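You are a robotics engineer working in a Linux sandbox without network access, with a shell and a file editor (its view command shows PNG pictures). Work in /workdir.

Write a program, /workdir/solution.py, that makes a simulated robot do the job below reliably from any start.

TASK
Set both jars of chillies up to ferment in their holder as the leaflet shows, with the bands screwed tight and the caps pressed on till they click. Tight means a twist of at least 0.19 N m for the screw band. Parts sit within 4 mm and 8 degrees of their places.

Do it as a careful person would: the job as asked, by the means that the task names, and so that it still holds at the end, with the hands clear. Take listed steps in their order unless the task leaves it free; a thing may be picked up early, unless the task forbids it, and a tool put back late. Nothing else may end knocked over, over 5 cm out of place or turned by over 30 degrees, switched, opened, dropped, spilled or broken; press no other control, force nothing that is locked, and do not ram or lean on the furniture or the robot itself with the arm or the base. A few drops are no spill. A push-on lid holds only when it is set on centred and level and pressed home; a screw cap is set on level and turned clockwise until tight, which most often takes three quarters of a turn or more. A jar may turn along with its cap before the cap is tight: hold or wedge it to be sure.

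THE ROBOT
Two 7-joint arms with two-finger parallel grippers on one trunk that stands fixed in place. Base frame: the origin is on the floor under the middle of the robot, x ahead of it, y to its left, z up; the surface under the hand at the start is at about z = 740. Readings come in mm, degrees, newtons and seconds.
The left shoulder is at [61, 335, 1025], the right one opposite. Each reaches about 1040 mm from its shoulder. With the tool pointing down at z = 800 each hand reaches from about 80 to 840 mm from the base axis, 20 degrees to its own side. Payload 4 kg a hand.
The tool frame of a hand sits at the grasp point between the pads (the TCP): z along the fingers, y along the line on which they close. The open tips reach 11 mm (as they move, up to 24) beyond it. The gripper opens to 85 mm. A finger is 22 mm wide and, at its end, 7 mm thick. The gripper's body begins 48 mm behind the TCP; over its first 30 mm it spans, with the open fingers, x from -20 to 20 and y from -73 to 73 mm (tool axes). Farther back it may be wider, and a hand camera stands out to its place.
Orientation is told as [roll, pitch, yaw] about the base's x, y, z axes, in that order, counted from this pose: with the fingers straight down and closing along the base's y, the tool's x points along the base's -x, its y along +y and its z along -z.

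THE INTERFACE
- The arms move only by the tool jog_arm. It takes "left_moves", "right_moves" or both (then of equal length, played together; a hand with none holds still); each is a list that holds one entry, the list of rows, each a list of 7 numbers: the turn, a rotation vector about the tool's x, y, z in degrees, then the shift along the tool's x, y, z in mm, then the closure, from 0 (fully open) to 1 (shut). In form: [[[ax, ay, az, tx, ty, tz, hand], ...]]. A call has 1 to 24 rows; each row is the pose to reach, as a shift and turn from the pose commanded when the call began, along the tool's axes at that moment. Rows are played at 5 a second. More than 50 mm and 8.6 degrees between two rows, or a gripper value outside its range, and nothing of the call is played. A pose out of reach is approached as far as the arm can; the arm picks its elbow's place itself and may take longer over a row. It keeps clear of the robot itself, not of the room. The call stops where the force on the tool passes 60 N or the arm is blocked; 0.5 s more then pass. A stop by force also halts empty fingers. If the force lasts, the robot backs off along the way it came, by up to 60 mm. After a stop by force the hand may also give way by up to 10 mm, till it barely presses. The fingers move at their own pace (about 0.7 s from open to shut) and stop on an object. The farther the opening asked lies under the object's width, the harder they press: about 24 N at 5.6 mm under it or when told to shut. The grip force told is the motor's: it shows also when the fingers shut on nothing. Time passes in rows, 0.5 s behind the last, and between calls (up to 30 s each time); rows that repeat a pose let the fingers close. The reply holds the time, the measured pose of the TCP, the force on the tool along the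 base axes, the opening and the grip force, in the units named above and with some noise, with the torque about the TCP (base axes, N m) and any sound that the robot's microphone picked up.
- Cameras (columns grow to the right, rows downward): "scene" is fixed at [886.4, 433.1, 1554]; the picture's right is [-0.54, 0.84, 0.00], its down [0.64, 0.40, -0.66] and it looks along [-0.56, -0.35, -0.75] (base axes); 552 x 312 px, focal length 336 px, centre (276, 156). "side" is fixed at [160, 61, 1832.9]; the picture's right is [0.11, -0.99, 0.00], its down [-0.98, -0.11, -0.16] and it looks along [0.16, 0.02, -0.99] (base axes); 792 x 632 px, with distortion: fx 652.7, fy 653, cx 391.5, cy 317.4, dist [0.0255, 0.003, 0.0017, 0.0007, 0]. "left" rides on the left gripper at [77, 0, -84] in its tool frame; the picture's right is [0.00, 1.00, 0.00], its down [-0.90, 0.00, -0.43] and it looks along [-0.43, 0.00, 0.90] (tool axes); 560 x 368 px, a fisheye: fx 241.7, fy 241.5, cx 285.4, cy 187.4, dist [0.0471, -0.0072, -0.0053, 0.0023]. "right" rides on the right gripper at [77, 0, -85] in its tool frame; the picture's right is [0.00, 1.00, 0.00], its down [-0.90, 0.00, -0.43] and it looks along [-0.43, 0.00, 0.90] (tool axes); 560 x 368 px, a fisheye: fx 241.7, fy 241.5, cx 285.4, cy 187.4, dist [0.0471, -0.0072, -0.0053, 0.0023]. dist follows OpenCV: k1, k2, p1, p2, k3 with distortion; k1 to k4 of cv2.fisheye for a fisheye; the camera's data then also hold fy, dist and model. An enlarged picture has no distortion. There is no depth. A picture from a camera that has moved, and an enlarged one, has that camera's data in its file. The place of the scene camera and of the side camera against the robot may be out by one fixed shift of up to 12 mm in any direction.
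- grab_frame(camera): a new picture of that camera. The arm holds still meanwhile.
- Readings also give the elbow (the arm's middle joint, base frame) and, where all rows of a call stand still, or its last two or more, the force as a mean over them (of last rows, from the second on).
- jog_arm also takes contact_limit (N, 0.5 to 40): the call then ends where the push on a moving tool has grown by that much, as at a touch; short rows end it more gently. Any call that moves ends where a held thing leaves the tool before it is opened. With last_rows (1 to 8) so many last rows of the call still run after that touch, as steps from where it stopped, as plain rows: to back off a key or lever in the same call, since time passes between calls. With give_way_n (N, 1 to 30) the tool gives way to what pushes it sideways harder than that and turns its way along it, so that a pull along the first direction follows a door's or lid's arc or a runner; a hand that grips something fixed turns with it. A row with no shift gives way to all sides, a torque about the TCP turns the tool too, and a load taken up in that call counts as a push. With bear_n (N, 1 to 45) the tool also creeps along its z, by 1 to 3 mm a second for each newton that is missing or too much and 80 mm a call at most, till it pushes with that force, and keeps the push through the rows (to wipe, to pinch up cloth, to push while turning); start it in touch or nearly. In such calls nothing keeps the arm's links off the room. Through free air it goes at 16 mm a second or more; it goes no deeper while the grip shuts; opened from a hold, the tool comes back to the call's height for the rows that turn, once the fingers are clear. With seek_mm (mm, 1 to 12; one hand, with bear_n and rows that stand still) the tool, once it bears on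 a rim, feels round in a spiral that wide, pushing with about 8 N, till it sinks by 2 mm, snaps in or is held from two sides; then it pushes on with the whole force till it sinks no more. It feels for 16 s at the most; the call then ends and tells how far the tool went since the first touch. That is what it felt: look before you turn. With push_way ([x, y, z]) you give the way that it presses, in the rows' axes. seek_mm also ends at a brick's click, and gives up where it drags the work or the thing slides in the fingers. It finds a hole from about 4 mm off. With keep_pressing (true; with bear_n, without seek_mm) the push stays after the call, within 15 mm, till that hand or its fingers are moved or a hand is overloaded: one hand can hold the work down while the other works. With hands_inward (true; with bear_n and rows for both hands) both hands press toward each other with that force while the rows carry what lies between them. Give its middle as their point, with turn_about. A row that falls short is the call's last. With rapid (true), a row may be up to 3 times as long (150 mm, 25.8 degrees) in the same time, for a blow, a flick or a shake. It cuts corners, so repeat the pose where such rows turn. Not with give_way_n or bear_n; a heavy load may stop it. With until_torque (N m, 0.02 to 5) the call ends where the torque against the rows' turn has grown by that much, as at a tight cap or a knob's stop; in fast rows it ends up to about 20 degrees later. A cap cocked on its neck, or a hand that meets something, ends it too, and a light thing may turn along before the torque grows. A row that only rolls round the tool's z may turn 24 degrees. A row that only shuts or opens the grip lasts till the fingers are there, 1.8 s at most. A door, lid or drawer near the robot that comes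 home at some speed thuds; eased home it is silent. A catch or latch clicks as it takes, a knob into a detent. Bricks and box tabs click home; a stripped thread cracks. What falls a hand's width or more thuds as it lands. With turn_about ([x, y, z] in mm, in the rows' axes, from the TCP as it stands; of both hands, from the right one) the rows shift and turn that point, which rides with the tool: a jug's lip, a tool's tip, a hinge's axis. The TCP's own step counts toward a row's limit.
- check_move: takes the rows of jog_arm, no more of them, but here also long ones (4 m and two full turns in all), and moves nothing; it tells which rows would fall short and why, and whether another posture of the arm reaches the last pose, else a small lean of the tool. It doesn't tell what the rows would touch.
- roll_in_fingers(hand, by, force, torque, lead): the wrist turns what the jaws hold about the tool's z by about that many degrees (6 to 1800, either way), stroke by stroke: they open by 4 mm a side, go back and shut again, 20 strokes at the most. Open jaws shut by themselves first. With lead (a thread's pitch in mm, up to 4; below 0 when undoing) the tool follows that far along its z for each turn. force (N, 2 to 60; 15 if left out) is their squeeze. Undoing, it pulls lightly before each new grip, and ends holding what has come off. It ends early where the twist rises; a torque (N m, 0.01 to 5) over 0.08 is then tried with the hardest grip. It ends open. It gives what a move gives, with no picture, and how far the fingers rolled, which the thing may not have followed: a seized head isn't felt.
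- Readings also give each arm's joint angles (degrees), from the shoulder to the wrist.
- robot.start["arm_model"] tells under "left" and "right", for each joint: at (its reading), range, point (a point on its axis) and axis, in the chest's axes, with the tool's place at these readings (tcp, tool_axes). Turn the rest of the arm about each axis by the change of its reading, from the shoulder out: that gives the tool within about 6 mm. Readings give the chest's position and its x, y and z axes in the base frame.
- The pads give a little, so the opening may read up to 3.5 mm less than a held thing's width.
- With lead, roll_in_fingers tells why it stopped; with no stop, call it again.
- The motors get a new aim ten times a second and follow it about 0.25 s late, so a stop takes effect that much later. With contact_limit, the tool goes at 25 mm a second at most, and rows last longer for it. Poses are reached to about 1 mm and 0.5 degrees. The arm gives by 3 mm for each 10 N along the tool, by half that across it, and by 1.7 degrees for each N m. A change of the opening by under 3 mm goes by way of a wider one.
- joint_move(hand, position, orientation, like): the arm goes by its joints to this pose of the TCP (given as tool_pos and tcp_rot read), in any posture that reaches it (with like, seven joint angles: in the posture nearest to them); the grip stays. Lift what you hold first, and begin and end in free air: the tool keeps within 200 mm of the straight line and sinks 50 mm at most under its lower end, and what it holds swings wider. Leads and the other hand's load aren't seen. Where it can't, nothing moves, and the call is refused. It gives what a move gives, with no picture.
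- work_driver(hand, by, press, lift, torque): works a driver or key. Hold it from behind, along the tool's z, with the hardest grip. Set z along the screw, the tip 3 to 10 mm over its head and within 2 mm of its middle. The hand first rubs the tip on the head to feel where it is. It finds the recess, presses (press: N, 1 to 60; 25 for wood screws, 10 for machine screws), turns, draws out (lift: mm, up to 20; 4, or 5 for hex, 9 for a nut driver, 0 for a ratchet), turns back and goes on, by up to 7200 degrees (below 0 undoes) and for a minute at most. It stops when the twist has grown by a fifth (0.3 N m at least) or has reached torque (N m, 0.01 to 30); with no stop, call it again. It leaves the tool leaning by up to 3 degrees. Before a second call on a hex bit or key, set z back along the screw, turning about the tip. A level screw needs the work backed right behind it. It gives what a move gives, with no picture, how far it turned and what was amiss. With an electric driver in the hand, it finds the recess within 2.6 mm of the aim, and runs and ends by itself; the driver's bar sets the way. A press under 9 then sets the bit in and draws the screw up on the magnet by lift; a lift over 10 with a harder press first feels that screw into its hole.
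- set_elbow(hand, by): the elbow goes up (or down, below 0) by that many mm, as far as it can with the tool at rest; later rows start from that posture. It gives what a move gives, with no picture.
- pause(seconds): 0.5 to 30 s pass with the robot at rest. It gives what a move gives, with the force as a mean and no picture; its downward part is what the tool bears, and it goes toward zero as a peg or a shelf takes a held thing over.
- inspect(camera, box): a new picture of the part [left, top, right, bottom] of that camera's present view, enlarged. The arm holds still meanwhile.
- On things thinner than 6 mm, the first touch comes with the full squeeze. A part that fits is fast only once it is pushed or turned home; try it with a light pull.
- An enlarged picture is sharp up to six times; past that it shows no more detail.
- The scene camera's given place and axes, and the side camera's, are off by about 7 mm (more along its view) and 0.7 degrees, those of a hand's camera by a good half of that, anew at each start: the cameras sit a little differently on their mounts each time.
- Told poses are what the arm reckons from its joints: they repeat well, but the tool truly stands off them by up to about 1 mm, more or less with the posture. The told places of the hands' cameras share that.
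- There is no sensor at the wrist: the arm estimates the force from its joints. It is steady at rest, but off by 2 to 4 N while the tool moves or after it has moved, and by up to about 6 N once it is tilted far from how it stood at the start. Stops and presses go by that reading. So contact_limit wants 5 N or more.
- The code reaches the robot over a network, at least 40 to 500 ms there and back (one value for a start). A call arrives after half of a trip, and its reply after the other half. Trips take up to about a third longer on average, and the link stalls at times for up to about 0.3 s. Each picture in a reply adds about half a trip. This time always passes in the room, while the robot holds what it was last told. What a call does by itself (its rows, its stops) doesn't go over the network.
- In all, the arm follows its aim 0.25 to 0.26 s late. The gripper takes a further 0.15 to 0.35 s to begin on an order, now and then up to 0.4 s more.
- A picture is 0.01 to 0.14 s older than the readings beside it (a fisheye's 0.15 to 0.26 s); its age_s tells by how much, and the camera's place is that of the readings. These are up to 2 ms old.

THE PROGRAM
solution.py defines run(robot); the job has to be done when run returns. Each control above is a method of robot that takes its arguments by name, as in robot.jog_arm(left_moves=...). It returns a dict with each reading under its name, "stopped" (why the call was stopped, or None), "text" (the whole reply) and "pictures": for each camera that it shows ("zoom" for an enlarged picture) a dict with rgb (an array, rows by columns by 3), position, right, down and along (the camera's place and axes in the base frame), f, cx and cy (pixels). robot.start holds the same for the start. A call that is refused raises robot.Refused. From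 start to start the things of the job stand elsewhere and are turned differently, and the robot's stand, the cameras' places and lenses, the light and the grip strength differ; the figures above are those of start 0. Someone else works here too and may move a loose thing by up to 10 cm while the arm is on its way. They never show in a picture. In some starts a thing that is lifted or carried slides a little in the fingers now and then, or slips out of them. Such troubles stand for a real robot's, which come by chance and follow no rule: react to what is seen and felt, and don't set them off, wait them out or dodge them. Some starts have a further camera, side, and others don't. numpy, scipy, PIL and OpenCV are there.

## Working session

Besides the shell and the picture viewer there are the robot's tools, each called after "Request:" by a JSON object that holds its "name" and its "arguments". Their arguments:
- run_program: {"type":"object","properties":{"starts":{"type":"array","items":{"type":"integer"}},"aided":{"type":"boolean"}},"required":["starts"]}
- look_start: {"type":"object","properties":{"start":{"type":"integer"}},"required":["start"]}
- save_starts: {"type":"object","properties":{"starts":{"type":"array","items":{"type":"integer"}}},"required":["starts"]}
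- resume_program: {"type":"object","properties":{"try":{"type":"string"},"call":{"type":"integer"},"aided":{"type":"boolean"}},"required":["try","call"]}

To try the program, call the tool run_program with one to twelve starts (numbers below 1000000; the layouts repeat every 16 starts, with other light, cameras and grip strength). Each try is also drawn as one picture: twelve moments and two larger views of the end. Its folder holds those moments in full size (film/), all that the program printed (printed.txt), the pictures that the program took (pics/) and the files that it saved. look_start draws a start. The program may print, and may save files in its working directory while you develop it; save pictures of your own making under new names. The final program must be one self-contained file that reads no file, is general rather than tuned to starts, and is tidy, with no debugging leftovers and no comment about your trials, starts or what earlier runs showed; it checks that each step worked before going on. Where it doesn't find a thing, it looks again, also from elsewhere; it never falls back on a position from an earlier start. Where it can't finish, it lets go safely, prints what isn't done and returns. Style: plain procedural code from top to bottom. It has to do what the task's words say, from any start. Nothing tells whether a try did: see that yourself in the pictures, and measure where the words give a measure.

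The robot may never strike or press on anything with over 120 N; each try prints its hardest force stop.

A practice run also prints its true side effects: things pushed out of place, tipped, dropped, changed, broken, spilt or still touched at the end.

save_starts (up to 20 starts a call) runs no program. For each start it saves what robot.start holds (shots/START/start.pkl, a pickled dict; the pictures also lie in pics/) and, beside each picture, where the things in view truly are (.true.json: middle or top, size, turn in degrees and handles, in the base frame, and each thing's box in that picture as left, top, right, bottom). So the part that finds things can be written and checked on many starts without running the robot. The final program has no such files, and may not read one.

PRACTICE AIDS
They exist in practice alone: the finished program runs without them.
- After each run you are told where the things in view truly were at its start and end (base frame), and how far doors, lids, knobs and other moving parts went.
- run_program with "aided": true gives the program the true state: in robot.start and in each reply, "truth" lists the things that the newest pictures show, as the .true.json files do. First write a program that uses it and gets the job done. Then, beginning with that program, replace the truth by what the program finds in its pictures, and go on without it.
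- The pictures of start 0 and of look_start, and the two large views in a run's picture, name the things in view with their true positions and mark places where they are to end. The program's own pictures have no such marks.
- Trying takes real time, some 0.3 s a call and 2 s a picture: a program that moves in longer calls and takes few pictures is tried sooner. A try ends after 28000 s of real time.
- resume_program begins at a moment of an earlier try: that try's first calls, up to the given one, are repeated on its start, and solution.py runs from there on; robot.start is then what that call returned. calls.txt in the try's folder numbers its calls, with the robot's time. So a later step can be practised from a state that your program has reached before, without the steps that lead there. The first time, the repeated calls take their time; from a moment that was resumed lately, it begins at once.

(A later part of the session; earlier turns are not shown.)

```bash
cd /workdir; cat dev/a_head.py; cat dev/c_arm.py
```

```text
"""Sets two jars of chillies up to ferment, as the leaflet shows.

All lengths are mm and all angles degrees, in the robot's base frame. Every part is a body of
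revolution: its pose is the centre of its foot (pos) and the direction from foot to top (axis).
"""
import cv2
import numpy as np
from scipy.optimize import least_squares
from scipy.spatial import cKDTree
from scipy.spatial.transform import Rotation

UP = np.array([0.0, 0.0, 1.0])
TABLE_Z, BOARD_Z, HOLDER_Z, POCKET_FLOOR_Z = 740.0, 750.0, 780.0, 762.0
HOLDER_HALF, POCKET_OFFSET, POCKET_RADIUS = (45.0, 105.0), 55.0, 30.0
# Scores of a fit: what will do for a part that is expected there, and what makes sure of one that is not.
GOOD_SCORE = .42
SURE_SCORES = {'red jar': .42, 'green jar': .42, 'weight': .68, 'lid': .7,
               'band': .68, 'cup': .68, 'bell': .58, 'cap': .72}

# Colours as ranges of log(R/G), log(B/G) and brightness in a white-balanced picture.
COLOURS = {
    'blue': ((-.32, -.13), (.15, .35), (.15, 9)),
    'pale': ((-.11, .08), (-.14, .13), (.42, 9)),
    'black': ((-.16, .10), (-.10, .20), (0, .40)),
    'gold': ((-.10, .16), (-.70, -.28), (.25, 9)),
    'yellow': ((.03, .30), (-9, -.48), (.25, 9)),
    'orange': ((.23, .90), (-9, .02), (.25, 9)),
    'red': ((.35, 9), (-.45, .25), (.10, 9)),
    'green': ((-9, -.13), (-9, .05), (.08, 9)),
}

# profile: the outer contour (r, z); rings: circular edges (r, z); walls: cylinder sides (r, z0, z1);
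# solids: what hides edges (r0, r1, z0, z1); skin: (colour, r, z); spot: the telling face (colour, r0, r1, z);
# grip: the width there and the fingertips' height; seat: the height of its foot over the pocket's floor.
JAR = dict(profile=[(27, 0), (29.1, 3), (29.1, 80), (24.5, 100)], walls=[], solids=[(0, 29.1, 0, 70)],
           rings=[(29.2, 30), (29.2, 46), (25.5, 70), (21.5, 100)], colour_inside=[1, -1, 1, 1],
           grip=(58, 45), seat=0)
SHAPES = {
    'red jar': dict(JAR, tint='red tint', skin=[('red', 29.2, 38), ('red', 12, 70)], spot=('red', 0, 17, 78)),
    'green jar': dict(JAR, tint='green tint', skin=[('green', 29.2, 38), ('green', 12, 70)], spot=('green', 0, 17, 78)),
    'weight': dict(profile=[(19.1, 0), (20.5, 1.4), (20.5, 9), (7, 9), (7, 26)], walls=[(7, 9, 25)],
                   rings=[(20.5, 9), (20.5, 1.4), (6, 26), (7, 9)], solids=[(0, 20.5, 1.4, 9), (0, 7, 9, 25)],
                   skin=[('pale', 17, 9), ('pale', 3, 26)], spot=('pale', 0, 18, 9), grip=(14, 16), seat=70),
    'lid': dict(profile=[(21, 0), (24.4, 6), (24.4, 9), (10, 9), (10, 24)], walls=[(10, 9, 24)],
                rings=[(24.4, 9), (24.4, 6), (10, 24), (10, 9)], solids=[(0, 24.4, 6, 9), (0, 10, 9, 24)],
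                skin=[('pale', 20, 9), ('black', 6, 24)], spot=('black', 0, 9, 18), grip=(20, 12), seat=94),
    'grommet': dict(profile=[(10, 9), (10, 24)], walls=[(10, 9, 24)], rings=[(10, 24), (10, 9)],
                    solids=[(0, 10, 9, 24)], skin=[('black', 7, 24)]),
    'band': dict(profile=[(28.3, 0), (27.9, 16)], walls=[],
                 rings=[(27.85, 16), (19.8, 16), (28.3, 0)], solids=[(19.8, 27.9, 0, 16)],
                 skin=[('gold', 22.5, 16), ('gold', 25.5, 16)], spot=('gold', 21, 27, 16), grip=(56, 3), seat=96),
    'cup': dict(profile=[(4.7, 0), (4.7, 14), (11.7, 14), (16, 18.3), (16, 66)], walls=[(16, 18, 66), (4.7, 0, 12)],
                rings=[(15.9, 66), (14, 66), (4.05, 61), (16, 18.3), (11.7, 14), (4.6, 0)],
                solids=[(14, 16, 18.3, 66), (0, 11.7, 14, 18.3)],
                skin=[('pale', 15, 66), ('pale', 2, 61), ('pale', 4.7, 6)], spot=('ridge', 13.5, 16.5, 66),
                grip=(32, 44), seat=103),
    'bell': dict(profile=[(10.9, 0), (10.9, 36)], walls=[(10.9, 2, 33)],
                 rings=[(9.6, 36), (10.9, 1)], solids=[(0, 10.9, 1, 33), (0, 9.6, 0, 36)],
                 skin=[('yellow', 6, 36), ('yellow', 10.9, 26)], spot=('yellow', 0, 9, 28), grip=(22, 24), seat=130),
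    'cap': dict(profile=[(19.5, 0), (19, 12)], walls=[],
                rings=[(18.95, 12), (19.5, 0)], solids=[(0, 19, 0, 12)],
                skin=[('orange', 8, 12), ('orange', 16, 12)], spot=('orange', 0, 17, 12), grip=(39, 3), seat=160),
}
# A weight or lid that has fallen over rests on its rim and knob at this tilt; it shows its underside.
OVERTURNED = {
    'weight': dict(SHAPES['weight'], tilt=128, grip=(41, 5), skin=[('pale', 12, 0), ('pale', 20.5, 5)],
                   rings=[(20.5, 9), (20.5, 1.4), (19.1, 0), (6, 26)]),
    'lid': dict(SHAPES['lid'], tilt=134, grip=(49, 7.5), skin=[('pale', 12, 6), ('pale', 20, 3)],
                rings=[(24.4, 9), (24.4, 6), (19.9, 0), (17.9, 0), (4.8, 6)],
                solids=[(0, 24.4, 6, 9), (0, 10, 9, 24), (17.9, 19.9, 0, 6)]),
}
ON_EACH_JAR = ['weight', 'lid', 'band', 'cup', 'bell', 'cap']


class Mishap(Exception):
    """A step did not go as meant."""


class Elsewhere(Mishap):
    """A part has come to lie somewhere else, through no fault of the grasp that was chosen."""


# ---------------------------------------------------------------- geometry

def turn(vector):
    return Rotation.from_rotvec(vector, degrees=True).as_matrix()


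def unit(v):
    return v / np.maximum(np.linalg.norm(v, axis=-1, keepdims=True), 1e-12)


def heading(angle):
    return np.array([np.cos(np.radians(angle)), np.sin(np.radians(angle)), 0.0])


def bearing(v):
    return np.degrees(np.arctan2(v[1], v[0]))


def angle_between(a, b):
    return np.degrees(np.arctan2(np.linalg.norm(np.cross(a, b)), np.dot(a, b)))


def lean_to(axis):
    """The rotation vector that tips the vertical onto this axis."""
    return unit(np.cross(UP, axis)) * angle_between(UP, axis)


def circle(r, z, n):
    """Points on a circle about the z axis, and their tangents."""
    a = (np.arange(n) + .5) * 2 * np.pi / n
    return np.c_[r * np.cos(a), r * np.sin(a), np.full(n, z)], np.c_[-np.sin(a), np.cos(a), np.zeros(n)]


def shape_of(part):
    return (OVERTURNED if part.get('overturned') else SHAPES)[part['kind']]


def height(kind):
    return SHAPES[kind]['profile'][-1][1]


def radius(kind):
    return max(r for r, _ in SHAPES[kind]['profile'])


def middle(part):
    return part['pos'] + part['axis'] * height(part['kind']) / 2


def top(part):
    return part['pos'] + part['axis'] * height(part['kind'])


def tilt(part):
    return angle_between(UP, part['axis'])


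def surface(part):
    """Points all over the outside of a part."""
    profile = np.array(SHAPES[part['kind']]['profile'], float)
    rings = np.vstack([np.linspace(a, b, int(np.linalg.norm(b - a) / 7) + 2) for a, b in zip(profile, profile[1:])])
    return np.vstack([circle(r, z, 24)[0] for r, z in rings]) @ turn(lean_to(part['axis'])).T + part['pos']



# ---------------------------------------------------------------- the arms
# A hand's pose is (x, y, z, yaw, lean): fingers down, turned by yaw, then tipped by the rotation vector lean.

DOWN = np.diag([-1.0, 1.0, -1.0])
WRIST_LENGTH, WRIST_NEAR, WRIST_REACH, YAW_RANGE = 309.5, 280.0, 715.0, 158.0
CAMERA_SIDE, CAMERA_BACK = 77.0, 84.5
EASY_POSTURE = [-20, 12, 0, 90, 0, 78, 0]


def pose_of(pos, yaw, lean=(0, 0, 0)):
    return np.r_[pos, yaw, lean].astype(float)


def frame_of(pose):
    return turn(pose[4:]) @ turn(pose[3] * UP) @ DOWN


def shifted(pose, shift):
    return np.r_[pose[:3] + shift, pose[3:]]


def pose_from(pos, frame, near_yaw):
    lean = lean_to(-frame[:, 2])
    yaw = bearing((turn(lean).T @ frame @ DOWN)[:, 0])
    return pose_of(pos, yaw + 360 * round((near_yaw - yaw) / 360), lean)


def easy_yaw(arm, pos):
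    """The yaw at which the last joint is in the middle of its range."""
    return bearing(pos - arm['shoulder']) - 180


def possible_yaw(arm, pos, yaw):
    easy = easy_yaw(arm, pos)
    return easy + np.clip((yaw - easy + 180) % 360 - 180, -YAW_RANGE, YAW_RANGE)


def span(arm, points):
    return np.linalg.norm((points - arm['shoulder'])[..., :2], axis=-1)


def wrist_offset(arm, pose):
    return pose[:3] - WRIST_LENGTH * frame_of(pose)[:, 2] - arm['shoulder']


def within_reach(arm, pose):
    """The pose, drawn towards the shoulder on its level as far as the arm's length needs."""
    offset = wrist_offset(arm, pose)
    excess = np.hypot(*offset[:2]) - np.sqrt(WRIST_REACH ** 2 - offset[2] ** 2)
    return shifted(pose, -max(excess, 0) * heading(bearing(offset)))


def fingertip(width):
    """How far the fingertips reach beyond the TCP at this opening."""
    return np.sqrt(55 ** 2 - (width / 2 - 7) ** 2) - 31.1


def note(arm, reply, near_yaw):
    side = arm['side']
    frame = Rotation.from_euler('xyz', reply[side + '_tcp_rot'], degrees=True).as_matrix() @ DOWN
    arm.update(pose=pose_from(reply[side + '_tool_pos'], frame, near_yaw),
               width=reply[side + '_gripper_width'], joints=reply[side + '_joint angles'])


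def new_arm(robot, side):
    start, camera = robot.start, robot.start['pictures'][side]
    pos = np.array(start[side + '_tool_pos'], float)
    arm = dict(robot=robot, side=side, sign=1 if side == 'left' else -1, camera=camera, opening=85, held=None,
               mount=np.zeros(6), white=np.full(3, 200.0), parked=False, adrift=False, clicked=False)
    arm['shoulder'] = np.array([61.0, 335.0 * arm['sign'], 1025.0])
    last_joint = start[side + '_joint angles'][6] * np.sign(start['arm_model'][side]['axis'][6][2])
    note(arm, start, easy_yaw(arm, pos) + last_joint)
    frame = frame_of(arm['pose'])
    arm.update(goal=arm['pose'], grasp=arm['pose'], eye=(camera['position'] - pos) @ frame,
               view=np.array([camera['right'], camera['down'], camera['along']]) @ frame)
    return arm


def path(start, waypoints, step=45, swing=8.3):
    """Poses through the waypoints in even steps, pausing for one step at each corner."""
    poses = []
    for end in waypoints:
        change = end - start
        n = max(np.linalg.norm(change[:3]) / step, (abs(change[3]) + np.linalg.norm(change[4:])) / swing)
        if n > 1e-3:
            poses += poses[-1:] + list(np.linspace(start, end, int(np.ceil(n)) + 1)[1:])
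        start = end
    return poses or [start]


def rows_for(arm, poses):
    """The rows of a call; their turns go on past half a revolution."""
    frame, rows = frame_of(arm['goal']), []
    for pose in poses:
        spin = Rotation.from_matrix(frame.T @ frame_of(pose)).as_rotvec(degrees=True)
        if rows and np.linalg.norm(spin - rows[-1][:3]) > 180:
            spin -= 360 * unit(spin)
        rows.append([*spin, *((pose - arm['goal'])[:3] @ frame), 1 - arm['opening'] / 85])
    return {arm['side'] + '_moves': [np.array(rows).tolist()]}


def reachable(arm, waypoints):
    poses = path(arm['goal'], waypoints)
    poses = [poses[int(i)] for i in np.linspace(0, len(poses) - 1, min(24, len(poses)))]
    return 'every row is in reach' in arm['robot'].check_move(**rows_for(arm, poses))['text']


def move(arm, *waypoints, step=45, swing=8.3, hold=0, rough=False, **options):
    """Goes through the waypoints and returns the last reply; only a rough move may fall short of them.

    Options are those of jog_arm.
    """
    poses = path(arm['goal'], waypoints, step, swing)
    poses += poses[-1:] * hold
    arm['parked'] = False
    while poses:
        batch, poses, before = poses[:24], poses[24:], arm['goal']
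        reply = arm['robot'].jog_arm(**rows_for(arm, batch), **options)
        arm['goal'] = batch[-1]
        note(arm, reply, (before[3] + batch[-1][3]) / 2)
        error, stopped = arm['pose'] - arm['goal'], reply['stopped'] or ''
        arm['clicked'] |= 'snap' in reply['text']
        if stopped or 'bear_n' in options or np.linalg.norm(error[:3]) > 3:
            arm.update(goal=arm['pose'], adrift=True)
        elif np.linalg.norm((arm['goal'] - before)[:3]) > 20 and not poses:
            arm.update(goal=arm['goal'] + (1 if arm['adrift'] else .3) * error, adrift=False)
        if arm['held'] and arm['width'] < shape_of(arm['held'])['grip'][0] - 7:
            kind, arm['held'] = arm['held']['kind'], None
            raise Elsewhere(f'the {kind} slipped out of the fingers')
        if 'left the tool' in stopped:
            return move(arm, *waypoints, step=step, swing=swing, hold=hold, rough=rough, **options)
        if stopped and not options:
            raise Mishap(f"the {arm['side']} arm {stopped}")
        fell_short = 'out of reach' in reply['text'] and np.linalg.norm(error[:3]) > 4 and 'bear_n' not in options
        if fell_short and not rough:
            raise Mishap(f"the {arm['side']} arm fell short")
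        if stopped or fell_short:
            break
    return reply


def raised(arm, pose, level):
    """The pose lifted to this level, if it is lower."""
    return within_reach(arm, shifted(pose, max(level - pose[2], 0) * UP))


def set_fingers(arm, opening):
    arm['opening'] = min(opening, 85)
    move(arm, hold=1)


def carried(arm, pose=None):
    """The held part in the base frame, with the hand as it stands or at the given pose."""
    pose, held = arm['pose'] if pose is None else pose, arm['held']
    return dict(held, pos=pose[:3] + frame_of(pose) @ held['pos'], axis=frame_of(pose) @ held['axis'])


def in_hand(arm, part):
    frame = frame_of(arm['pose'])
    return dict(part, pos=(part['pos'] - arm['pose'][:3]) @ frame, axis=part['axis'] @ frame)


def snapshot(arm, point, half):
    """An enlarged picture from the hand of what lies within half (mm) of the point, with the fingers masked."""
    camera, pos, frame = arm['camera'], arm['pose'][:3], frame_of(arm['pose'])
    ray = arm['view'] @ ((point - pos) @ frame - arm['eye'])
    centre = [camera['cx'], camera['cy']] + unit(ray[:2]) * camera['f'] * np.radians(angle_between(UP, ray)) * 1.01
    extent, size = max(camera['f'] * np.arctan(half / np.linalg.norm(ray)), 48), np.array(camera['rgb'].shape[1::-1])
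    centre = np.clip(centre, 20, size - 20)
    box = np.r_[np.maximum(centre - extent, 0), np.minimum(centre + extent, size)].astype(int).tolist()
    raw = arm['robot'].inspect(camera=arm['side'], box=box)['pictures']['zoom']
    pic = remounted(prepare(raw, arm['white']), arm['mount'])
    inner, tip = arm['width'] / 2 - 1, fingertip(arm['width'])
    for side in (-1, 1):
        for half_width, thickness, end in ((12, 16, tip + 1), (20, 40, tip - 30)):
            corners = [[x, side * y, z] for x in (-half_width, half_width) for y in (inner, inner + thickness)
                       for z in (end, -60)]
            hide(pic, corners @ frame.T + pos)
    return pic


def view_pose(arm, point, yaw, length, slant):
    """A pose from which the camera sees the point at this length, so many degrees off the vertical."""
    yaw, slant = possible_yaw(arm, point, yaw), np.radians(slant)
    shift = (CAMERA_SIDE - length * np.sin(slant)) * heading(yaw) + (length * np.cos(slant) - CAMERA_BACK) * UP
    return within_reach(arm, pose_of(point + shift, yaw))


# ---------------------------------------------------------------- keeping clear

def stacked(world):
    return [part for stack in world['stacks'] for part in stack['parts']]


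def obstacles(world, but=None):
    """Points (x, y, z, wanted clearance) on everything that stands around, but for one part."""
    parts = [part for part in world['loose'] if not (but and overlap(part, but))] + stacked(world)
    holder = on_holder(world['holder'], plan_grid((0, 0), HOLDER_HALF, 5).reshape(-1, 3))
    return np.vstack([world['fixtures'], with_margin(holder, 5)] + [with_margin(surface(part), 7) for part in parts])


def room(cloud, pose, opening, width, load=None):
    """The hand's least distance from the points, as a share of the clearance that each wants.

    The fingers sweep from the opening to the width; load holds the points of a held part in the tool frame.
    """
    x, y, z = ((cloud[:, :3] - pose[:3]) @ frame_of(pose)).T
    y, tip, outer = np.abs(y), fingertip(width), opening / 2
    blocks = [(np.abs(x) - 11, width / 2 - y, y - outer - 7, z - tip),
              (np.abs(x) - 9, width / 2 - y, y - outer - 13, z - tip + 7),
              (np.abs(x) - 16, y - outer - 24, z - tip + 36),
              (np.abs(x) - 20, y - 73, z + 45),
              (np.hypot(x, y) - 48, z + 72),
              (np.abs(x - 60) - 42, y - 28, z + 66)]
    if load is not None:
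        blocks.append((load[:, 0].min() - x, x - load[:, 0].max(), y - load[:, 1].max(), z - load[:, 2].max()))
    return (np.min([np.max(block, 0) for block in blocks], 0) / cloud[:, 3]).min()


def wrist_fits(arm, world, pose):
    """Whether the wrist is at a possible length from the shoulder, and not far out past either end of the board."""
    offset, ends = wrist_offset(arm, pose), world['board'][np.abs(world['board'][:, 1]) > .7]
    beyond = (ends[:, :2] @ (arm['shoulder'] + offset)[:2] - ends[:, 2]).max()
    return WRIST_NEAR < np.linalg.norm(offset) < WRIST_REACH + 10 and beyond < 170


def route(arm, world, pose):
    """Waypoints up, across and down to the pose, on the lowest level where hand and load are clear."""
    start, cloud = arm['goal'], obstacles(world) + [0, 0, 0, 12]
    load = surface(arm['held']) if arm['held'] else None
    width = arm['width'] if arm['held'] else max(arm['width'], arm['opening'])
    for z in max(start[2], pose[2]) + np.arange(0, 260, 13):
        a, b = raised(arm, start, z), raised(arm, pose, z)
        if z > 1080 or all(room(cloud, between, width, 0, load) > 1 for between in path(a, [b], 20, 12)):
            break
    return [a, b, pose]


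def travel(arm, world, pose):
    move(arm, *route(arm, world, pose), step=35 if arm['held'] else 45, hold=2)


def wound_up(arm, limit):
    """Whether the upper arm has turned so far that the elbow swings wide and the shoulder nears its end."""
    return abs(arm['joints'][2]) > limit


def unwind(arm):
    """Takes up the easy posture where the hand is."""
    place = arm['goal'][:3]
    easy = easy_yaw(arm, place)
    try:
        note(arm, arm['robot'].joint_move(hand=arm['side'], position=place.tolist(), like=EASY_POSTURE,
                                          orientation=[0, 0, float((easy + 180) % 360 - 180)]), easy)
        arm.update(goal=arm['pose'], adrift=True)
    except arm['robot'].Refused as trouble:
        print(f"The {arm['side']} arm keeps its posture: {trouble}")


def park(arm):
    """Takes the hand out of the other's way; the arm is unwound before its elbow can swing out over the table's end."""
    if not arm['parked']:
        for aside in (np.clip(arm['sign'] * arm['goal'][1], 320, 470), 470):
            place, goal = np.array([430.0, aside * arm['sign'], 1080]), arm['goal']
            easy = easy_yaw(arm, place)
            move(arm, raised(arm, goal, 1040), pose_of(place, np.clip(goal[3], easy - 120, easy + 120)), rough=True)
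            if aside < 470 and wound_up(arm, 45) or wound_up(arm, 60):
                unwind(arm)
        arm['parked'] = True


def make_way(arms, arm):
    for other in arms:
        if other is not arm or wound_up(arm, 60):
            park(other)
```

```bash
cd /workdir; cat dev/d_task.py | head -420
```

```text
# ---------------------------------------------------------------- looking round

# Views of the board from either end: ahead of its middle, towards the hand's side, and the camera's side.
SURVEYS = [[(0, 100, 1), (0, 300, 1)], [(-90, 330, -1), (90, 150, -1)], [(70, 380, 1), (-70, 30, -1)]]


def high_views(arm):
    places = ((450, 100), (500, -80), (450, 280), (330, 60))
    return [pose_of([x, y * arm['sign'], 1100], -180 + 90 * arm['sign']) for x, y in places]


def find_holder(arm, poses):
    """Seeks the holder from one pose of the hand after another."""
    for pose in poses:
        move(arm, within_reach(arm, pose), step=30, hold=2, rough=True)
        pic = snapshot(arm, np.r_[pose[0] + 50, pose[1], HOLDER_Z], 400)
        if arm['held']:
            hide(pic, surface(carried(arm)))
        holder = seek_holder(pic)
        if holder is not None:
            return holder
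    raise Mishap('the holder is not to be seen')


def calibrate(arm, world):
    """Takes the camera's mounting error and its white from views of the holder."""
    views = [(-90, 330, 20), (-90, 225, 20), (-180, 225, 20), (-270, 225, 20), (-270, 330, 20)]
    centre, pics = on_holder(world['holder'], [0, 0, 0]), {}
    for view in sorted(views, key=lambda v: -arm['sign'] * possible_yaw(arm, centre, v[0])):
        pose = view_pose(arm, centre, *view)
        move(arm, pose if pics else raised(arm, pose, arm['goal'][2]), pose, hold=2, rough=True)
        pics[view] = snapshot(arm, centre, 125)
    mount, holder, quality = fit_holder(list(pics.values()), world['holder'], 24, mount_free=True)
    if quality < .4:
        raise Mishap("the holder's edges do not show")
    patch = on_holder(holder, circle(15, 0, 20)[0])[None]
    white = np.mean([np.median(sample(pic['image'], project(remounted(pic, mount), patch))[0], 0)
                     for pic in pics.values()], 0)
    arm.update(mount=mount, white=200 * white / white[1])
    world['holder'] = holder


def read_labels(arm, world):
    """The two stacks to be built, each with its side of the holder and its jar."""
    front = on_holder(world['holder'], [-HOLDER_HALF[0], 0, -15])
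    for length, slant in ((290, 28), (330, 38), (270, 20)):
        travel(arm, world, view_pose(arm, front, 0, length, slant))
        votes = red_side(snapshot(arm, front, 110), world['holder'])
        if abs(votes) > .1:
            side = np.sign(votes)
            return [dict(side=side * sign, jar=jar, parts=[], undone=[], clicked=False)
                    for sign, jar in ((1, 'red jar'), (-1, 'green jar'))]
    raise Mishap("the holder's labels cannot be read")


def still_loose(world):
    """How many parts of each kind are not yet in place."""
    placed = [part['kind'] for part in stacked(world)]
    counts = {'red jar': 1, 'green jar': 1, **dict.fromkeys(ON_EACH_JAR, 2)}
    return {kind: n - placed.count(kind) for kind, n in counts.items() if n > placed.count(kind)}


def of_kind(parts, kind):
    return [part for part in parts if part['kind'] == kind]


def lacking(world, kind):
    return len(of_kind(world['loose'], kind)) < still_loose(world).get(kind, 0)


def forget(world, part):
    world['loose'] = [other for other in world['loose'] if not overlap(other, part)]


def remember(world, part):
    """Lists a part as loose. If that makes one too many, a near one was moved here or the least clear is not real."""
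    forget(world, part)
    world['loose'].append(part)
    world['fixtures'] = world['fixtures'][beside(world['fixtures'], part, 6) | (world['fixtures'][:, 3] > 5)]
    same = of_kind(world['loose'], part['kind'])
    if len(same) > still_loose(world)[part['kind']]:
        forget(world, min(same, key=lambda other: other['score'] - (0 < distance(other, part) < 120)))


def is_news(world, part, certainty):
    """Whether a fit is this sure, and no part that is known to be there explains it."""
    rivals = [other for other in world['loose'] if overlap(other, part)]
    return (part['score'] > certainty * SURE_SCORES[part['kind']]
            and all(part['score'] > other['score'] and part['kind'] != other['kind'] for other in rivals))


def measure(arm, world, guess):
    """An enlarged picture of the place where a part should be, and the part's best fit in it."""
    kind, grid = guess['kind'], plan_grid(middle(guess), (45, 45), 1.5)
    pic = snapshot(arm, middle(guess), 26 + height(kind) / 2 + radius(kind) / 2)
    if not off_holder(world['holder'], guess['pos'], -10):
        return pic, fit([pic], guess, 4)
    found = [fit_on_ground(pic, world, guess)] + detect(pic, world, kind, grid)
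    if (kind == 'cup' or guess.get('overturned')) and best_of(found)['score'] < .85:
        found += detect(pic, world, kind, grid, lying=True)
    return pic, best_of(found)


def look_round(arm, world, point, half):
    """Seeks parts around a point that are not known to be there, and makes sure of each in an enlarged picture."""
    pic, grid = snapshot(arm, point, 400), plan_grid(point, half, 2)
    guesses = [guess for kind in still_loose(world) for guess in detect(pic, world, kind, grid)]
    for kind in ['cup', *OVERTURNED] if stacked(world) else ['cup']:
        if lacking(world, kind):
            guesses += detect(pic, world, kind, grid, lying=True)
    for guess in sorted(guesses, key=lambda guess: -guess['score']):
        if is_news(world, guess, .8 if lacking(world, guess['kind']) else 1.15):
            seen = measure(arm, world, guess)[1]
            if is_news(world, seen, 1):
                remember(world, seen)


def go_to_view(arm, world, view):
    """Takes the camera high over the board; returns the point that it looks at."""
    ahead, aside, camera_side = view
    point = on_holder(world['holder'], [ahead - 50, arm['sign'] * aside, -25])
    if arm['goal'][2] < 1000:
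        move(arm, raised(arm, arm['goal'], 1000), rough=True)
    arm['opening'] = 85
    move(arm, view_pose(arm, point, -90 * arm['sign'] * camera_side, 420, 13), hold=2, rough=True)
    return point


def survey(arms, world, kinds):
    """Looks over the board, from one viewpoint after another, till all parts of these kinds are found."""
    for views in SURVEYS:
        for arm in sorted(arms, key=lambda arm: arm['parked']):
            for view in views:
                if not any(lacking(world, kind) for kind in kinds):
                    return
                make_way(arms, arm)
                look_round(arm, world, go_to_view(arm, world, view), (320, 230))


def get_bearings(arms):
    """Calibrates both cameras, and finds the holder, the board, the leaflet and the parts."""
    make_way(arms, arms[0])
    holder, pics = find_holder(arms[0], high_views(arms[0])), []
    world = dict(holder=holder, fixtures=np.empty((0, 4)), loose=[], stacks=[], failed=[])
    for arm in arms:
        make_way(arms, arm)
        calibrate(arm, world)
        world['stacks'] = world['stacks'] or read_labels(arm, world)
        pics += [snapshot(arm, go_to_view(arm, world, view), 400) for view in SURVEYS[0]]
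    grid = plan_grid(world['holder'], (360, 560), 2)
    world.update(board=find_board(pics, grid), leaflet=find_leaflet(pics, grid, world['holder']))
    survey(arms, world, still_loose(world))
    world['fixtures'] = find_fixtures(pics, grid, world)
    return world


# ---------------------------------------------------------------- taking a part

def grasp_options(arm, part):
    """Poses (cost, pose) that put the pads on either side of the part, whatever stands in the way."""
    (width, level), slope = shape_of(part)['grip'], tilt(part)
    if part.get('overturned'):
        holds, pitches = [(level, 8), (level, 4)], {slope - lean: .04 * (50 - lean) for lean in (50, 40, 30)}
    elif slope > 60:
        holds = [(share * height(part['kind']), sink) for sink in (8, 4) for share in (.8, .62)]
        pitches = {pitch: .04 * pitch for pitch in (40, 50, 60, 75, 90)}
    else:
        holds, pitches = [(level, 0), (level, -3)], {0: 0, 10: 1.5, 20: 3}
        pitches.update({pitch: .04 * pitch for pitch in (slope / 2, slope) if slope > 5})
    for spin in bearing(part['axis']) * (slope > 5) + np.arange(0, 360, 90 if slope > 60 else 15):
        for pitch in {sign * p for p in pitches for sign in (-1, 1)}:
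            frame = turn(lean_to(part['axis'])) @ turn(spin * UP) @ DOWN @ turn([0, pitch, 0])
            for rank, (level, sink) in enumerate(holds):
                pos = part['pos'] + level * part['axis'] - (fingertip(width) - sink) * frame[:, 2]
                pose = pose_from(pos, frame, easy_yaw(arm, pos))
                lean, twist = np.linalg.norm(pose[4:]), abs(pose[3] - easy_yaw(arm, pos))
                if lean < 52 and twist < YAW_RANGE:
                    yield .6 * rank + pitches[abs(pitch)] + .01 * lean + .002 * abs(pose[3] - arm['goal'][3]), pose


def backed_off(pose, part, gap):
    """The grasp drawn back along the fingers till their tips are this far from the part."""
    along = frame_of(pose)[:, 2]
    depth = ((surface(part) - pose[:3]) @ along).min()
    return shifted(pose, (depth - gap - fingertip(shape_of(part)['grip'][0])) * along)


def hover_pose(arm, pose, part):
    return raised(arm, backed_off(pose, part, 45), 858)


def plan_grasp(arm, world, part):
    """The best grasp that is clear and in reach, and the opening for it; None if there is none."""
    width, cloud = shape_of(part)['grip'][0], obstacles(world, but=part)
    floor = plan_grid(middle(part), (100, 100), 4).reshape(-1, 3)
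    floor[:, 2] = ground(world['board'] + [0, 0, 2], floor)
    cloud = np.vstack([cloud[np.hypot(*(cloud[:, :2] - part['pos'][:2]).T) < 260], with_margin(floor, 1.5)])
    options = []
    for cost, pose in grasp_options(arm, part):
        if wrist_fits(arm, world, shifted(pose, 10 * UP)):
            cost += sum(2 for other in world['failed'] if np.abs(pose - other).max() < 20)
            for extra, penalty in ((18, 0), (8, 1)):
                share = min(room(cloud, pose, width + extra, width), 1)
                if share > .1:
                    options.append((cost + penalty + 6 * (1 - share), pose, width + extra))
    refused = []
    for _, pose, opening in sorted(options, key=lambda option: option[0]):
        if len(refused) < 14 and all(np.abs(pose - other)[3:].max() > 4 for other in refused):
            if reachable(arm, route(arm, world, hover_pose(arm, pose, part)) + [pose]):
                return pose, opening
            refused.append(pose)
    return None


def grounded(world, part):
    """A part that stands flat on the ground, with its height and axis made exact."""
    if tilt(part) < 4 and abs(hover_gap(world['board'], part)) < 4:
        part = dict(part, axis=UP)
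        return dict(part, pos=part['pos'] - hover_gap(world['board'], part) * UP)
    return part


def look_closely(arm, world, part):
    """Notes what stands around a part now, and returns a picture of the part and its pose in it."""
    pic, seen = measure(arm, world, part)
    forget(world, part)
    there = seen['score'] > GOOD_SCORE and (distance(seen, part) < 12 or is_news(world, seen, 1))
    if there:
        seen = fit([pic], seen, 1.3, (30, 3, 10))
        remember(world, dict(seen, score=1))
    look_round(arm, world, middle(part), (140, 140))
    if not there:
        raise Elsewhere(f"the {part['kind']} is not where it was")
    return pic, seen


def flipped(part):
    return dict(part, pos=top(part), axis=-part['axis'])


def closed_end(arm, world, bell):
    """The way a lying bell's closed end points: its open end shows dark."""
    brightness = []
    for guess in (bell, flipped(bell)):
        travel(arm, world, view_pose(arm, guess['pos'], bearing(guess['axis']), 220, 27))
        pic = snapshot(arm, middle(guess), 45)
        guess = fit([pic], slide(pic, guess, 6), 3, (30, 3, 5))
        end, side = (circle(2.5, 0, 12)[0] @ turn(lean_to(guess['axis'])).T + centre
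                     for centre in (guess['pos'] + 3 * UP, middle(guess) + 8 * UP))
        values = sample(pic['image'][..., 0], project(pic, np.array([end, side]))).mean(1)
        brightness.append(values[0] / max(values[1], .01))
    return bell['axis'] * (1 if brightness[0] < brightness[1] else -1)


def approach(arm, world, part):
    """Hovers over a part till it is measured from where it will be taken; returns the picture, part and grasp."""
    pic, way = None, None
    for looks in range(4):
        if part['kind'] == 'bell' and tilt(part) > 60:
            way = closed_end(arm, world, part) if way is None else way
            part = part if part['axis'] @ way > 0 else flipped(part)
        grasp = plan_grasp(arm, world, grounded(world, part))
        if grasp:
            arm.update(grasp=grasp[0], opening=min(grasp[1], 85))
            hover = hover_pose(arm, grasp[0], part)
        elif pic:
            break
        else:
            hover = view_pose(arm, top(part), arm['goal'][3], 220, 22)
        arrived = pic and np.abs(hover - arm['goal']).max() < 12
        if not arrived:
            travel(arm, world, hover)
        if arrived or looks == 3:
            return pic, part, grasp[0]
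        pic, part = look_closely(arm, world, part)
    raise Mishap(f"no clear grasp of the {part['kind']} was found")


def take(arm, world, part):
    kind = part['kind']
    first_pic, part, grasp = approach(arm, world, part)
    planned = grounded(world, part)
    move(arm, backed_off(grasp, part, 12), step=25, hold=2)
    pic = snapshot(arm, middle(part), 20 + height(kind) / 2 + radius(kind) / 2)
    part = grounded(world, fit([first_pic, pic], part, 2, (30, 3, 10)))
    if fit([pic], part, 1.3)['edges'] < .3:
        raise Elsewhere(f'the {kind} has been moved')
    width, level = shape_of(part)['grip']
    grasp = shifted(grasp, part['pos'] - planned['pos'] + level * (part['axis'] - planned['axis']))
    move(arm, backed_off(grasp, part, 8), grasp, step=5, contact_limit=8)
    if np.linalg.norm((arm['pose'] - grasp)[:3]) > 3:
        raise Mishap(f'the fingers met something beside the {kind}')
    opening = arm['opening']
    set_fingers(arm, 0)
    if abs(arm['width'] + .7 - width) > 3.5:
        set_fingers(arm, opening)
        raise Mishap(f'the fingers did not close on the {kind}')
    held = in_hand(arm, part)
    arm['held'] = dict(held, pos=held['pos'] - [0, (held['pos'] + level * held['axis'])[1], 0])
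    forget(world, part)
    move(arm, shifted(arm['goal'], 30 * UP), step=15)


# ---------------------------------------------------------------- putting it in place

# The parts that are let down loose into a mouth, and how far off its middle they may stay.
LET_DOWN, PLAY = ('weight', 'bell'), 1.5


def pocket(world, stack):
    return on_holder(world['holder'], [0, stack['side'] * POCKET_OFFSET, POCKET_FLOOR_Z - HOLDER_Z])


def seated(kind, place, level):
    return dict(kind=kind, pos=np.r_[place[:2], level], axis=UP)


def stack_top(stack):
    return max([HOLDER_Z] + [top(part)[2] for part in stack['parts']])


def measure_held(arm):
    """Looks at how the part lies in the fingers, where it may have slid or tipped."""
    part, frame = carried(arm), frame_of(arm['pose'])
    pic = snapshot(arm, middle(part), 20 + height(part['kind']) / 2 + radius(part['kind']) / 2)
    pads = part['pos'] + shape_of(part)['grip'][1] * part['axis']
    best = fit([pic], part, 2, (10, 3, 1.5))
    for slid, tipped in [(s, t) for t in (0, -8, 8, -16, 16) for s in (0, 4, 8)] * int(best['edges'] < .75):
        tip = turn(tipped * frame[:, 1])
        guess = dict(part, pos=pads + tip @ (part['pos'] - pads) - slid * UP, axis=tip @ part['axis'])
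        guess = fit([pic], slide(pic, guess, 4.5), 3, (10, 10, 10))
        best = guess if guess['edges'] > best['edges'] + .05 else best
    if best['edges'] > .5:
        arm['held'] = in_hand(arm, best)


def holder_stayed(arm, world, stack):
    """Fits the holder anew, seen past the held part. If it has been shifted, it is sought and the stacks follow."""
    before = world['holder']
    pic = snapshot(arm, on_holder(before, [0, stack['side'] * 30, 0]), 130)
    for part in [carried(arm)] + stacked(world):
        hide(pic, surface(part))
    _, holder, quality = fit_holder([pic], before, 10)
    if quality < .85:
        holder = find_holder(arm, [arm['goal'], shifted(arm['goal'], [-40, 0, 110])] + high_views(arm))
    world['holder'] = holder
    if np.abs(holder - before).max() < 3:
        return True
    for each in world['stacks']:
        each['parts'] = [seated(part['kind'], pocket(world, each), part['pos'][2]) for part in each['parts']]
    return False


def sight_target(arm, world, stack):
    """The middle (x, y) of what is to take the held part; None if the holder has been shifted."""
    below = {'band': 'lid', 'cup': 'lid', 'bell': 'cup', 'cap': 'cup'}.get(arm['held']['kind'])
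    if below:
        part = of_kind(stack['parts'], below)[0]
        pic = snapshot(arm, top(part), 40)
        hide(pic, surface(carried(arm)))
        seen = fit([pic], dict(part, kind='grommet') if below == 'lid' else part, 3, (30, .5, 1))
        if seen['score'] > GOOD_SCORE:
            return top(seen)[:2]
    if not holder_stayed(arm, world, stack):
        return None
    return top(part)[:2] if below == 'cup' else pocket(world, stack)[:2]


def free_spots(world):
    """Spots all over the board, and how far each is from the nearest thing."""
    spots = plan_grid(world['holder'], (200, 360), 10).reshape(-1, 3) + BOARD_Z * UP
    spots = spots[(spots[:, :2] @ world['board'][:, :2].T - world['board'][:, 2]).max(1) < -35]
    return spots, cKDTree(obstacles(world)[:, :2]).query(spots[:, :2])[0]


def spot_by_pocket(arm, world, stack):
    """A spot on the near side of the pocket, such that a jar on its way there and on is over little but the board."""
    things, spots = cKDTree(obstacles(world)[:, :2]), free_spots(world)[0]
    spots, cost = spots[spots[:, 0] < world['holder'][0] + 20], 0
    for end, weight in ((carried(arm)['pos'], .03), (pocket(world, stack), .3)):
        over_things = things.query(np.linspace(end, spots, 20)[..., :2])[0] < radius(stack['jar']) + 5
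        cost += np.hypot(*(spots - end)[:, :2].T) * (weight + over_things.mean(0))
    cost += 1000 * ((things.query(spots[:, :2])[0] < radius(stack['jar']) + 12) | (span(arm, spots) > 660))
    return spots[np.argmin(cost + 1000 * (np.hypot(*(spots - pocket(world, stack))[:, :2].T) > 130))]


def bring_near(arm, world, stack):
    """Takes the held part to where the camera sees past it to its place; a jar goes low and round the other parts."""
    near = pocket(world, stack) - [38, 0, 0]
    if arm['held']['kind'] == stack['jar']:
        near = spot_by_pocket(arm, world, stack)
        travel(arm, world, within_reach(arm, pose_of([near[0], near[1], arm['goal'][2]], -180)))
    view = pose_of([near[0], near[1], 0], -180)
    lowest = min(surface(carried(arm, view))[:, 2].min(), -fingertip(arm['width']))
    travel(arm, world, within_reach(arm, shifted(view, (stack_top(stack) + 38 - lowest) * UP)))


def upright_pose(arm, foot, yaw):
    """The hand's pose that stands the held part upright with its foot here; an overturned one goes most of the way."""
    pose = pose_of([0, 0, 0], yaw)
    lean = -lean_to(carried(arm, pose)['axis'])
    pose[4:] = unit(lean) * min(np.linalg.norm(lean), 40) if arm['held'].get('overturned') else lean
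    part = carried(arm, pose)
    return shifted(pose, foot - [*part['pos'][:2], surface(part)[:, 2].min()])


def placing_yaw(arm, world, foot):
    """A yaw at which the hand, leaning as the held part needs, is clear and in reach."""
    if np.linalg.norm(upright_pose(arm, foot, 0)[4:]) < 10:
        return arm['goal'][3]
    cloud, easy, options = obstacles(world), easy_yaw(arm, foot), []
    for yaw in easy + np.arange(-180, 181, 20):
        pose = upright_pose(arm, foot + 8 * UP, yaw)
        share = min(room(cloud, pose, arm['width'] + 14, arm['width']), 1)
        if share > .2 and wrist_fits(arm, world, pose):
            stretch = abs(np.linalg.norm(wrist_offset(arm, pose)) - 520)
            options.append((stretch + .5 * abs(yaw - easy) - 400 * share, pose))
    for _, pose in sorted(options, key=lambda option: option[0]):
        if reachable(arm, route(arm, world, pose) + [shifted(pose, -25 * UP)]):
```

```bash
cd /workdir; sed -n 420,760p dev/d_task.py
```

```text
        if reachable(arm, route(arm, world, pose) + [shifted(pose, -25 * UP)]):
            return pose[3]
    raise Mishap(f"the {arm['held']['kind']} cannot be turned upright")


def release_height(arm, stack, yaw):
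    """How low the held part's foot is to go: to its seat, or till the fingers near the mouth it drops into."""
    kind = arm['held']['kind']
    seat = POCKET_FLOOR_Z + SHAPES[kind]['seat']
    if kind not in LET_DOWN:
        return seat
    pose = upright_pose(arm, np.zeros(3), yaw)
    lowest = min((pose[:3] + frame_of(pose) @ [x, 0, fingertip(arm['width'])])[2] for x in (-11, 11))
    return max(seat, stack_top(stack) + (-6 if kind == 'weight' else 3) - lowest)


def lower(arm, level):
    """Lowers the held part till its foot is at this level or it touches."""
    for limit in (6, 7):
        reply = move(arm, shifted(arm['goal'], (level - carried(arm)['pos'][2]) * UP), step=3, contact_limit=limit)
        if not reply['stopped'] or carried(arm)['pos'][2] - level < 5:
            break


def pushing(arm, force, inwards=0.0):
    """Options of a move that presses down; aimed inwards, it makes up for the arm's bending outwards."""
    way = unit(-UP - inwards * heading(bearing(arm['pose'][:3] - arm['shoulder'])))
    return dict(bear_n=force, push_way=(way @ frame_of(arm['goal'])).tolist())


def press_till_click(arm, forces):
    for force in forces:
        move(arm, hold=3, **pushing(arm, force, .2))
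        if arm['clicked']:
            return True
    return False


def let_go(arm):
    shape, arm['held'] = shape_of(arm['held']), None
    set_fingers(arm, shape['grip'][0] + (5 if shape is SHAPES['weight'] else 14))
    move(arm, shifted(arm['goal'], 35 * UP), step=12)


def insert(arm, stack, foot, yaw):
    """Lowers the held part onto the stack; True, with the part let go, if it went to its seat."""
    kind = arm['held']['kind']
    move(arm, upright_pose(arm, foot + 5 * UP, yaw), step=15)
    level, leeway = release_height(arm, stack, yaw), 8 if kind == stack['jar'] else 2.5
    arm['clicked'] = False
    lower(arm, level if kind in LET_DOWN else level - 3)
    if kind == 'cap':
        stack['clicked'] = press_till_click(arm, (10, 19))
    elif kind not in LET_DOWN:
        for options in (dict(hold=9), dict(hold=2, seek_mm=3)):
            if carried(arm)['pos'][2] > level + leeway:
                move(arm, **options, **pushing(arm, 12))
    if kind == 'cap' or carried(arm)['pos'][2] < level + leeway:
        let_go(arm)
        return True
    move(arm, shifted(arm['goal'], 25 * UP), step=12)
    return False


def put(arm, world, stack):
    """Puts the held part onto the stack and lets go; returns where it should be now."""
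    kind = arm['held']['kind']
    for nudge in ((0, 0), (0, 0), (0, 0), (1, 0), (-1, 0), (0, 1), (0, -1)):
        bring_near(arm, world, stack)
        measure_held(arm)
        target = sight_target(arm, world, stack)
        if target is None:
            continue
        foot = np.r_[target + nudge, stack_top(stack)]
        yaw = placing_yaw(arm, world, foot)
        travel(arm, world, upright_pose(arm, foot + 25 * UP, yaw))
        try:
            if not insert(arm, stack, foot, yaw):
                continue
        except Elsewhere as trouble:
            print(f"{stack['jar']}: {trouble}, right over its place")
            move(arm, shifted(arm['goal'], 35 * UP), step=12)
        return seated(kind, foot, POCKET_FLOOR_Z + SHAPES[kind]['seat'])
    raise Mishap(f'the {kind} does not go into its place')


def set_down(arm, world, near):
    """Stands the held part on the free spot of the board that is nearest to a place."""
    spots, space = free_spots(world)
    crowding, stretch = np.maximum(85 - space, 0), np.maximum(span(arm, spots) - 630, 0)
    foot = spots[np.argmin(np.hypot(*(spots - near)[:, :2].T) + 20 * (crowding + stretch))]
    yaw = placing_yaw(arm, world, foot + 10 * UP)
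    travel(arm, world, upright_pose(arm, foot + 25 * UP, yaw))
    measure_held(arm)
    move(arm, upright_pose(arm, foot + 10 * UP, yaw), step=10)
    lower(arm, BOARD_Z - 3)
    remember(world, dict(seated(arm['held']['kind'], carried(arm)['pos'], BOARD_Z), score=1))
    let_go(arm)


def put_back(arm, world):
    """Lays the held part down where and as it was taken."""
    travel(arm, world, shifted(arm['grasp'], 25 * UP))
    move(arm, arm['grasp'], step=3, contact_limit=6)
    remember(world, dict(carried(arm), score=1))
    let_go(arm)


def look_at_placed(arm, world, part):
    """The best fit of a part that was just put in place; if it does not show, it is sought from other sides."""
    best = dict(part, score=0)
    for yaw, slant in ((arm['goal'][3], 22), (-100, 28), (-260, 28)):
        travel(arm, world, view_pose(arm, top(part), yaw, 185 if part['kind'] == 'weight' else 165, slant))
        pic = snapshot(arm, middle(part), 22 + height(part['kind']) / 2 + radius(part['kind']) / 2)
        jar = 'jar' in part['kind']
        guesses = [fit([pic], part, 3, (30, .1, .2) if jar else (30, 3, 4))]
        if guesses[0]['score'] < .9 and not jar:
            guesses += [fit([pic], slide(pic, dict(part, pos=part['pos'] + z * UP), 9), 4) for z in (0, 5, 10)]
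        best = best_of([best] + guesses)
        if best['score'] > GOOD_SCORE:
            break
    return best


def sits_right(part, meant):
    shift = part['pos'] - meant['pos']
    return np.hypot(*shift[:2]) < 4 and abs(shift[2]) < 3.5 and tilt(part) < 7


# ---------------------------------------------------------------- bands and caps

BAND_SCREWED_DOWN = 89.5
# The push (N) on the band's top and the twist (N m) that ends the turn, try by try; 0.19 N m count as tight.
TIGHTENINGS = [(32, .3), (38, .35), (38, .3), (42, .27), (42, .25), (42, .25)]


def roll(arm, by, swing=15, **options):
    return move(arm, arm['goal'] + pose_of([0, 0, 0], by), swing=swing, **options)


def screw_down(arm, band, strokes):
    """Turns the band by its side, in strokes of 255 degrees; two bring it nearly to its seat."""
    width, level = SHAPES['band']['grip']
    yaw, arm['opening'] = easy_yaw(arm, band['pos']) + 127, width + 16
    for stroke in range(strokes):
        foot = np.r_[band['pos'][:2], max(band['pos'][2] - 2.9 * stroke, POCKET_FLOOR_Z + BAND_SCREWED_DOWN)]
        grasp = pose_of(foot + (level + fingertip(width)) * UP, yaw)
        move(arm, shifted(np.r_[grasp[:3], arm['goal'][3], 0, 0, 0], 25 * UP), step=20)
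        roll(arm, yaw - arm['goal'][3])
        move(arm, grasp, step=8, hold=1)
        set_fingers(arm, 0)
        if abs(arm['width'] - width) > 4:
            set_fingers(arm, width + 16)
            raise Mishap('the fingers did not close on the band')
        roll(arm, -255, swing=11, bear_n=8)
        set_fingers(arm, width + 16)
    move(arm, shifted(arm['goal'], 35 * UP), step=12)


def touch_top(arm, point, opening, yaw, pitch=0):
    """Sets the fingertips onto a point from above; with the hand pitched, only their lower edge."""
    arm['opening'] = opening
    pose = pose_of(point, yaw, pitch * heading(yaw + 90))
    pose = shifted(pose, frame_of(pose) @ [11 * np.sign(pitch), 0, -fingertip(opening)])
    move(arm, shifted(np.r_[pose[:3], arm['goal'][3:]], 30 * UP), shifted(pose, 30 * UP), hold=2)
    move(arm, shifted(pose, 8 * UP), step=10)
    move(arm, shifted(pose, -4 * UP), step=3, contact_limit=6)


def lift_off(arm, inwards):
    move(arm, hold=2, **pushing(arm, 3, inwards))
    move(arm, shifted(arm['goal'], 35 * UP), step=10)


def tighten(arm, band):
    """Turns the band by its top, pressing so hard that the jar is wedged on the pocket's floor.

    Returns True when the twist has ended the turn twice running, or more often if the band has hardly turned.
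    """
    stops, turned = 0, 0
    for force, twist in TIGHTENINGS:
        by = max(95 - turned, 30)
        yaw = easy_yaw(arm, band['pos']) + by / 2
        touch_top(arm, top(band), 36, yaw)
        move(arm, hold=3, **pushing(arm, force, .4))
        reply = roll(arm, -by, swing=4, until_torque=twist, **pushing(arm, force, .4))
        turned += yaw - arm['pose'][3]
        lift_off(arm, .4)
        stops = stops + 1 if 'torque' in (reply['stopped'] or '') else 0
        if stops >= (2 if turned > 50 else 4):
            return True
    return False


def draw_to_middle(arm, part, meant):
    """Draws a weight or a bell to the middle of the mouth that it lies in, with the fingertips pressed onto it."""
    shift = (meant['pos'] - part['pos']) * [1, 1, 0]
    if part['kind'] == 'bell':
        touch_top(arm, top(part) + shift / 2, 0, -180, pitch=30)
    else:
        touch_top(arm, top(part), 0, arm['goal'][3])
    move(arm, hold=2, **pushing(arm, 6))
    move(arm, shifted(arm['goal'], shift), step=1, hold=2, **pushing(arm, 6))
    lift_off(arm, 0)


def press_home(arm, cap):
    arm['clicked'] = False
    touch_top(arm, top(cap), 10, arm['goal'][3])
    clicked = press_till_click(arm, (20, 32))
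    lift_off(arm, .2)
    return clicked


# ---------------------------------------------------------------- the job

def ranked_arms(arms, part, place):
    """The arms that reach the part, first the one that has least to stretch to it and to its place."""
    able = [arm for arm in arms if span(arm, part['pos']) < 700] or arms
    return sorted(able, key=lambda arm: max(span(arm, part['pos']), span(arm, place), 520) + 20 * arm['parked'])


def fetch_and_put(arms, arm, world, stack, part):
    """One try at bringing a loose part onto the stack."""
    kind, place = part['kind'], pocket(world, stack)
    take(arm, world, part)
    if arm['held'].get('overturned'):
        set_down(arm, world, part['pos'])
        raise Elsewhere(f'the {kind} had fallen over and is stood up on the board')
    if span(arm, place) > 680:
        set_down(arm, world, place)
        raise Elsewhere(f'the {kind} is handed over by way of the board')
    meant = put(arm, world, stack)
    seen = look_at_placed(arm, world, meant)
    if seen['score'] < GOOD_SCORE:
        survey(arms, world, [kind])
        make_way(arms, arm)
        if not lacking(world, kind):
            raise Mishap(f'the {kind} fell beside its place')
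        stack['undone'].append(f'the {kind} could not be seen in its place')
        seen = meant
    elif kind == 'cap' and not stack['clicked'] and tilt(seen) < 10:
        stack['clicked'] = press_home(arm, seen)
        seen = look_at_placed(arm, world, meant)
    elif kind in LET_DOWN:
        for _ in range(3):
            if distance(seen, meant) > PLAY and top(seen)[2] < stack_top(stack):
                draw_to_middle(arm, seen, meant)
                seen = look_at_placed(arm, world, meant)
    if not sits_right(seen, meant):
        if kind not in LET_DOWN or top(seen)[2] > stack_top(stack) + 3:
            remember(world, dict(seen, score=1))
            raise Mishap(f'the {kind} sits askew')
        stack['undone'].append(f'the {kind} lies off the middle')
    stack['parts'].append(seated(kind, seen['pos'], meant['pos'][2]))


def recover(arm, world):
    """Gets the hand free after a mishap; what it holds is stood on the board or, failing that, put back."""
    try:
        move(arm, raised(arm, arm['goal'], min(arm['goal'][2] + 40, 1000)), step=15, rough=True)
        if arm['held']:
            set_down(arm, world, arm['pose'][:3])
    except (Mishap, arm['robot'].Refused) as trouble:
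        print(f'While getting clear: {trouble}')
        if arm['held']:
            put_back(arm, world)


def add_part(arms, world, stack, kind):
    """Brings the next part onto a stack, trying again after a mishap; returns the arm that did it, or None."""
    world['failed'] = []
    for _ in range(12):
        arm = min(arms, key=lambda arm: arm['parked'])
        try:
            survey(arms, world, [kind])
            parts = sorted(of_kind(world['loose'], kind), key=lambda part: -stack['side'] * part['pos'][1])
            parts = [part for part in parts if part['pos'][2] > BOARD_Z + 10 and tilt(part) < 60] or parts
            choices = [(arm, part) for part in parts for arm in ranked_arms(arms, part, pocket(world, stack))]
            if not choices:
                return None
            arm, part = choices[len(world['failed']) // 2 % len(choices)]
            make_way(arms, arm)
            fetch_and_put(arms, arm, world, stack, part)
            return arm
        except (Mishap, arm['robot'].Refused) as trouble:
            print(f"{stack['jar']}: {trouble}")
            if not isinstance(trouble, Elsewhere):
                world['failed'].append(arm['grasp'])
            recover(arm, world)
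    return None


def close_band(arm, world, stack):
    """Screws the stack's band down and tight; True if it is."""
    band = stack['parts'][-1]
    meant = seated('band', band['pos'], POCKET_FLOOR_Z + BAND_SCREWED_DOWN)
    for strokes in (2, 1, 1):
        try:
            screw_down(arm, band, strokes)
            seen = look_at_placed(arm, world, meant)
            band = dict(seen, axis=UP) if seen['score'] > GOOD_SCORE else meant
            if sits_right(seen, meant) and tighten(arm, band):
                stack['parts'][-1] = seated('band', band['pos'], meant['pos'][2])
                return True
        except (Mishap, arm['robot'].Refused) as trouble:
            print(f"{stack['jar']}: {trouble}")
            recover(arm, world)
    return False


def assemble(arms, world):
    """Works through the leaflet's steps, each for both jars; returns what is left undone."""
    stacks = sorted(world['stacks'], key=lambda stack: stack['side'])
    for step in ['jar'] + ON_EACH_JAR:
        for stack in list(stacks):
            arm = add_part(arms, world, stack, stack['jar'] if step == 'jar' else step)
            if arm is None:
                stack['undone'].append(f'the {step} and all after it are not in place')
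                stacks = [other for other in stacks if other is not stack]
            elif step == 'band' and not close_band(arm, world, stack):
                stack['undone'].append('the band may not be tight')
            elif step == 'cap' and not stack['clicked']:
                stack['undone'].append('the cap was not heard to click')
        stacks.reverse()
    return [f"{stack['jar']}: {what}" for stack in world['stacks'] for what in stack['undone']]


def run(robot):
    arms = [new_arm(robot, 'left'), new_arm(robot, 'right')]
    try:
        undone = assemble(arms, get_bearings(arms))
    except (Mishap, robot.Refused) as trouble:
        undone = [f'the jars are not set up: {trouble}']
    for arm in arms:
        try:
            park(arm)
        except (Mishap, robot.Refused) as trouble:
            print(f'While getting clear: {trouble}')
    print('Not done: ' + '; '.join(undone) if undone else 'Both jars are set up.')
```

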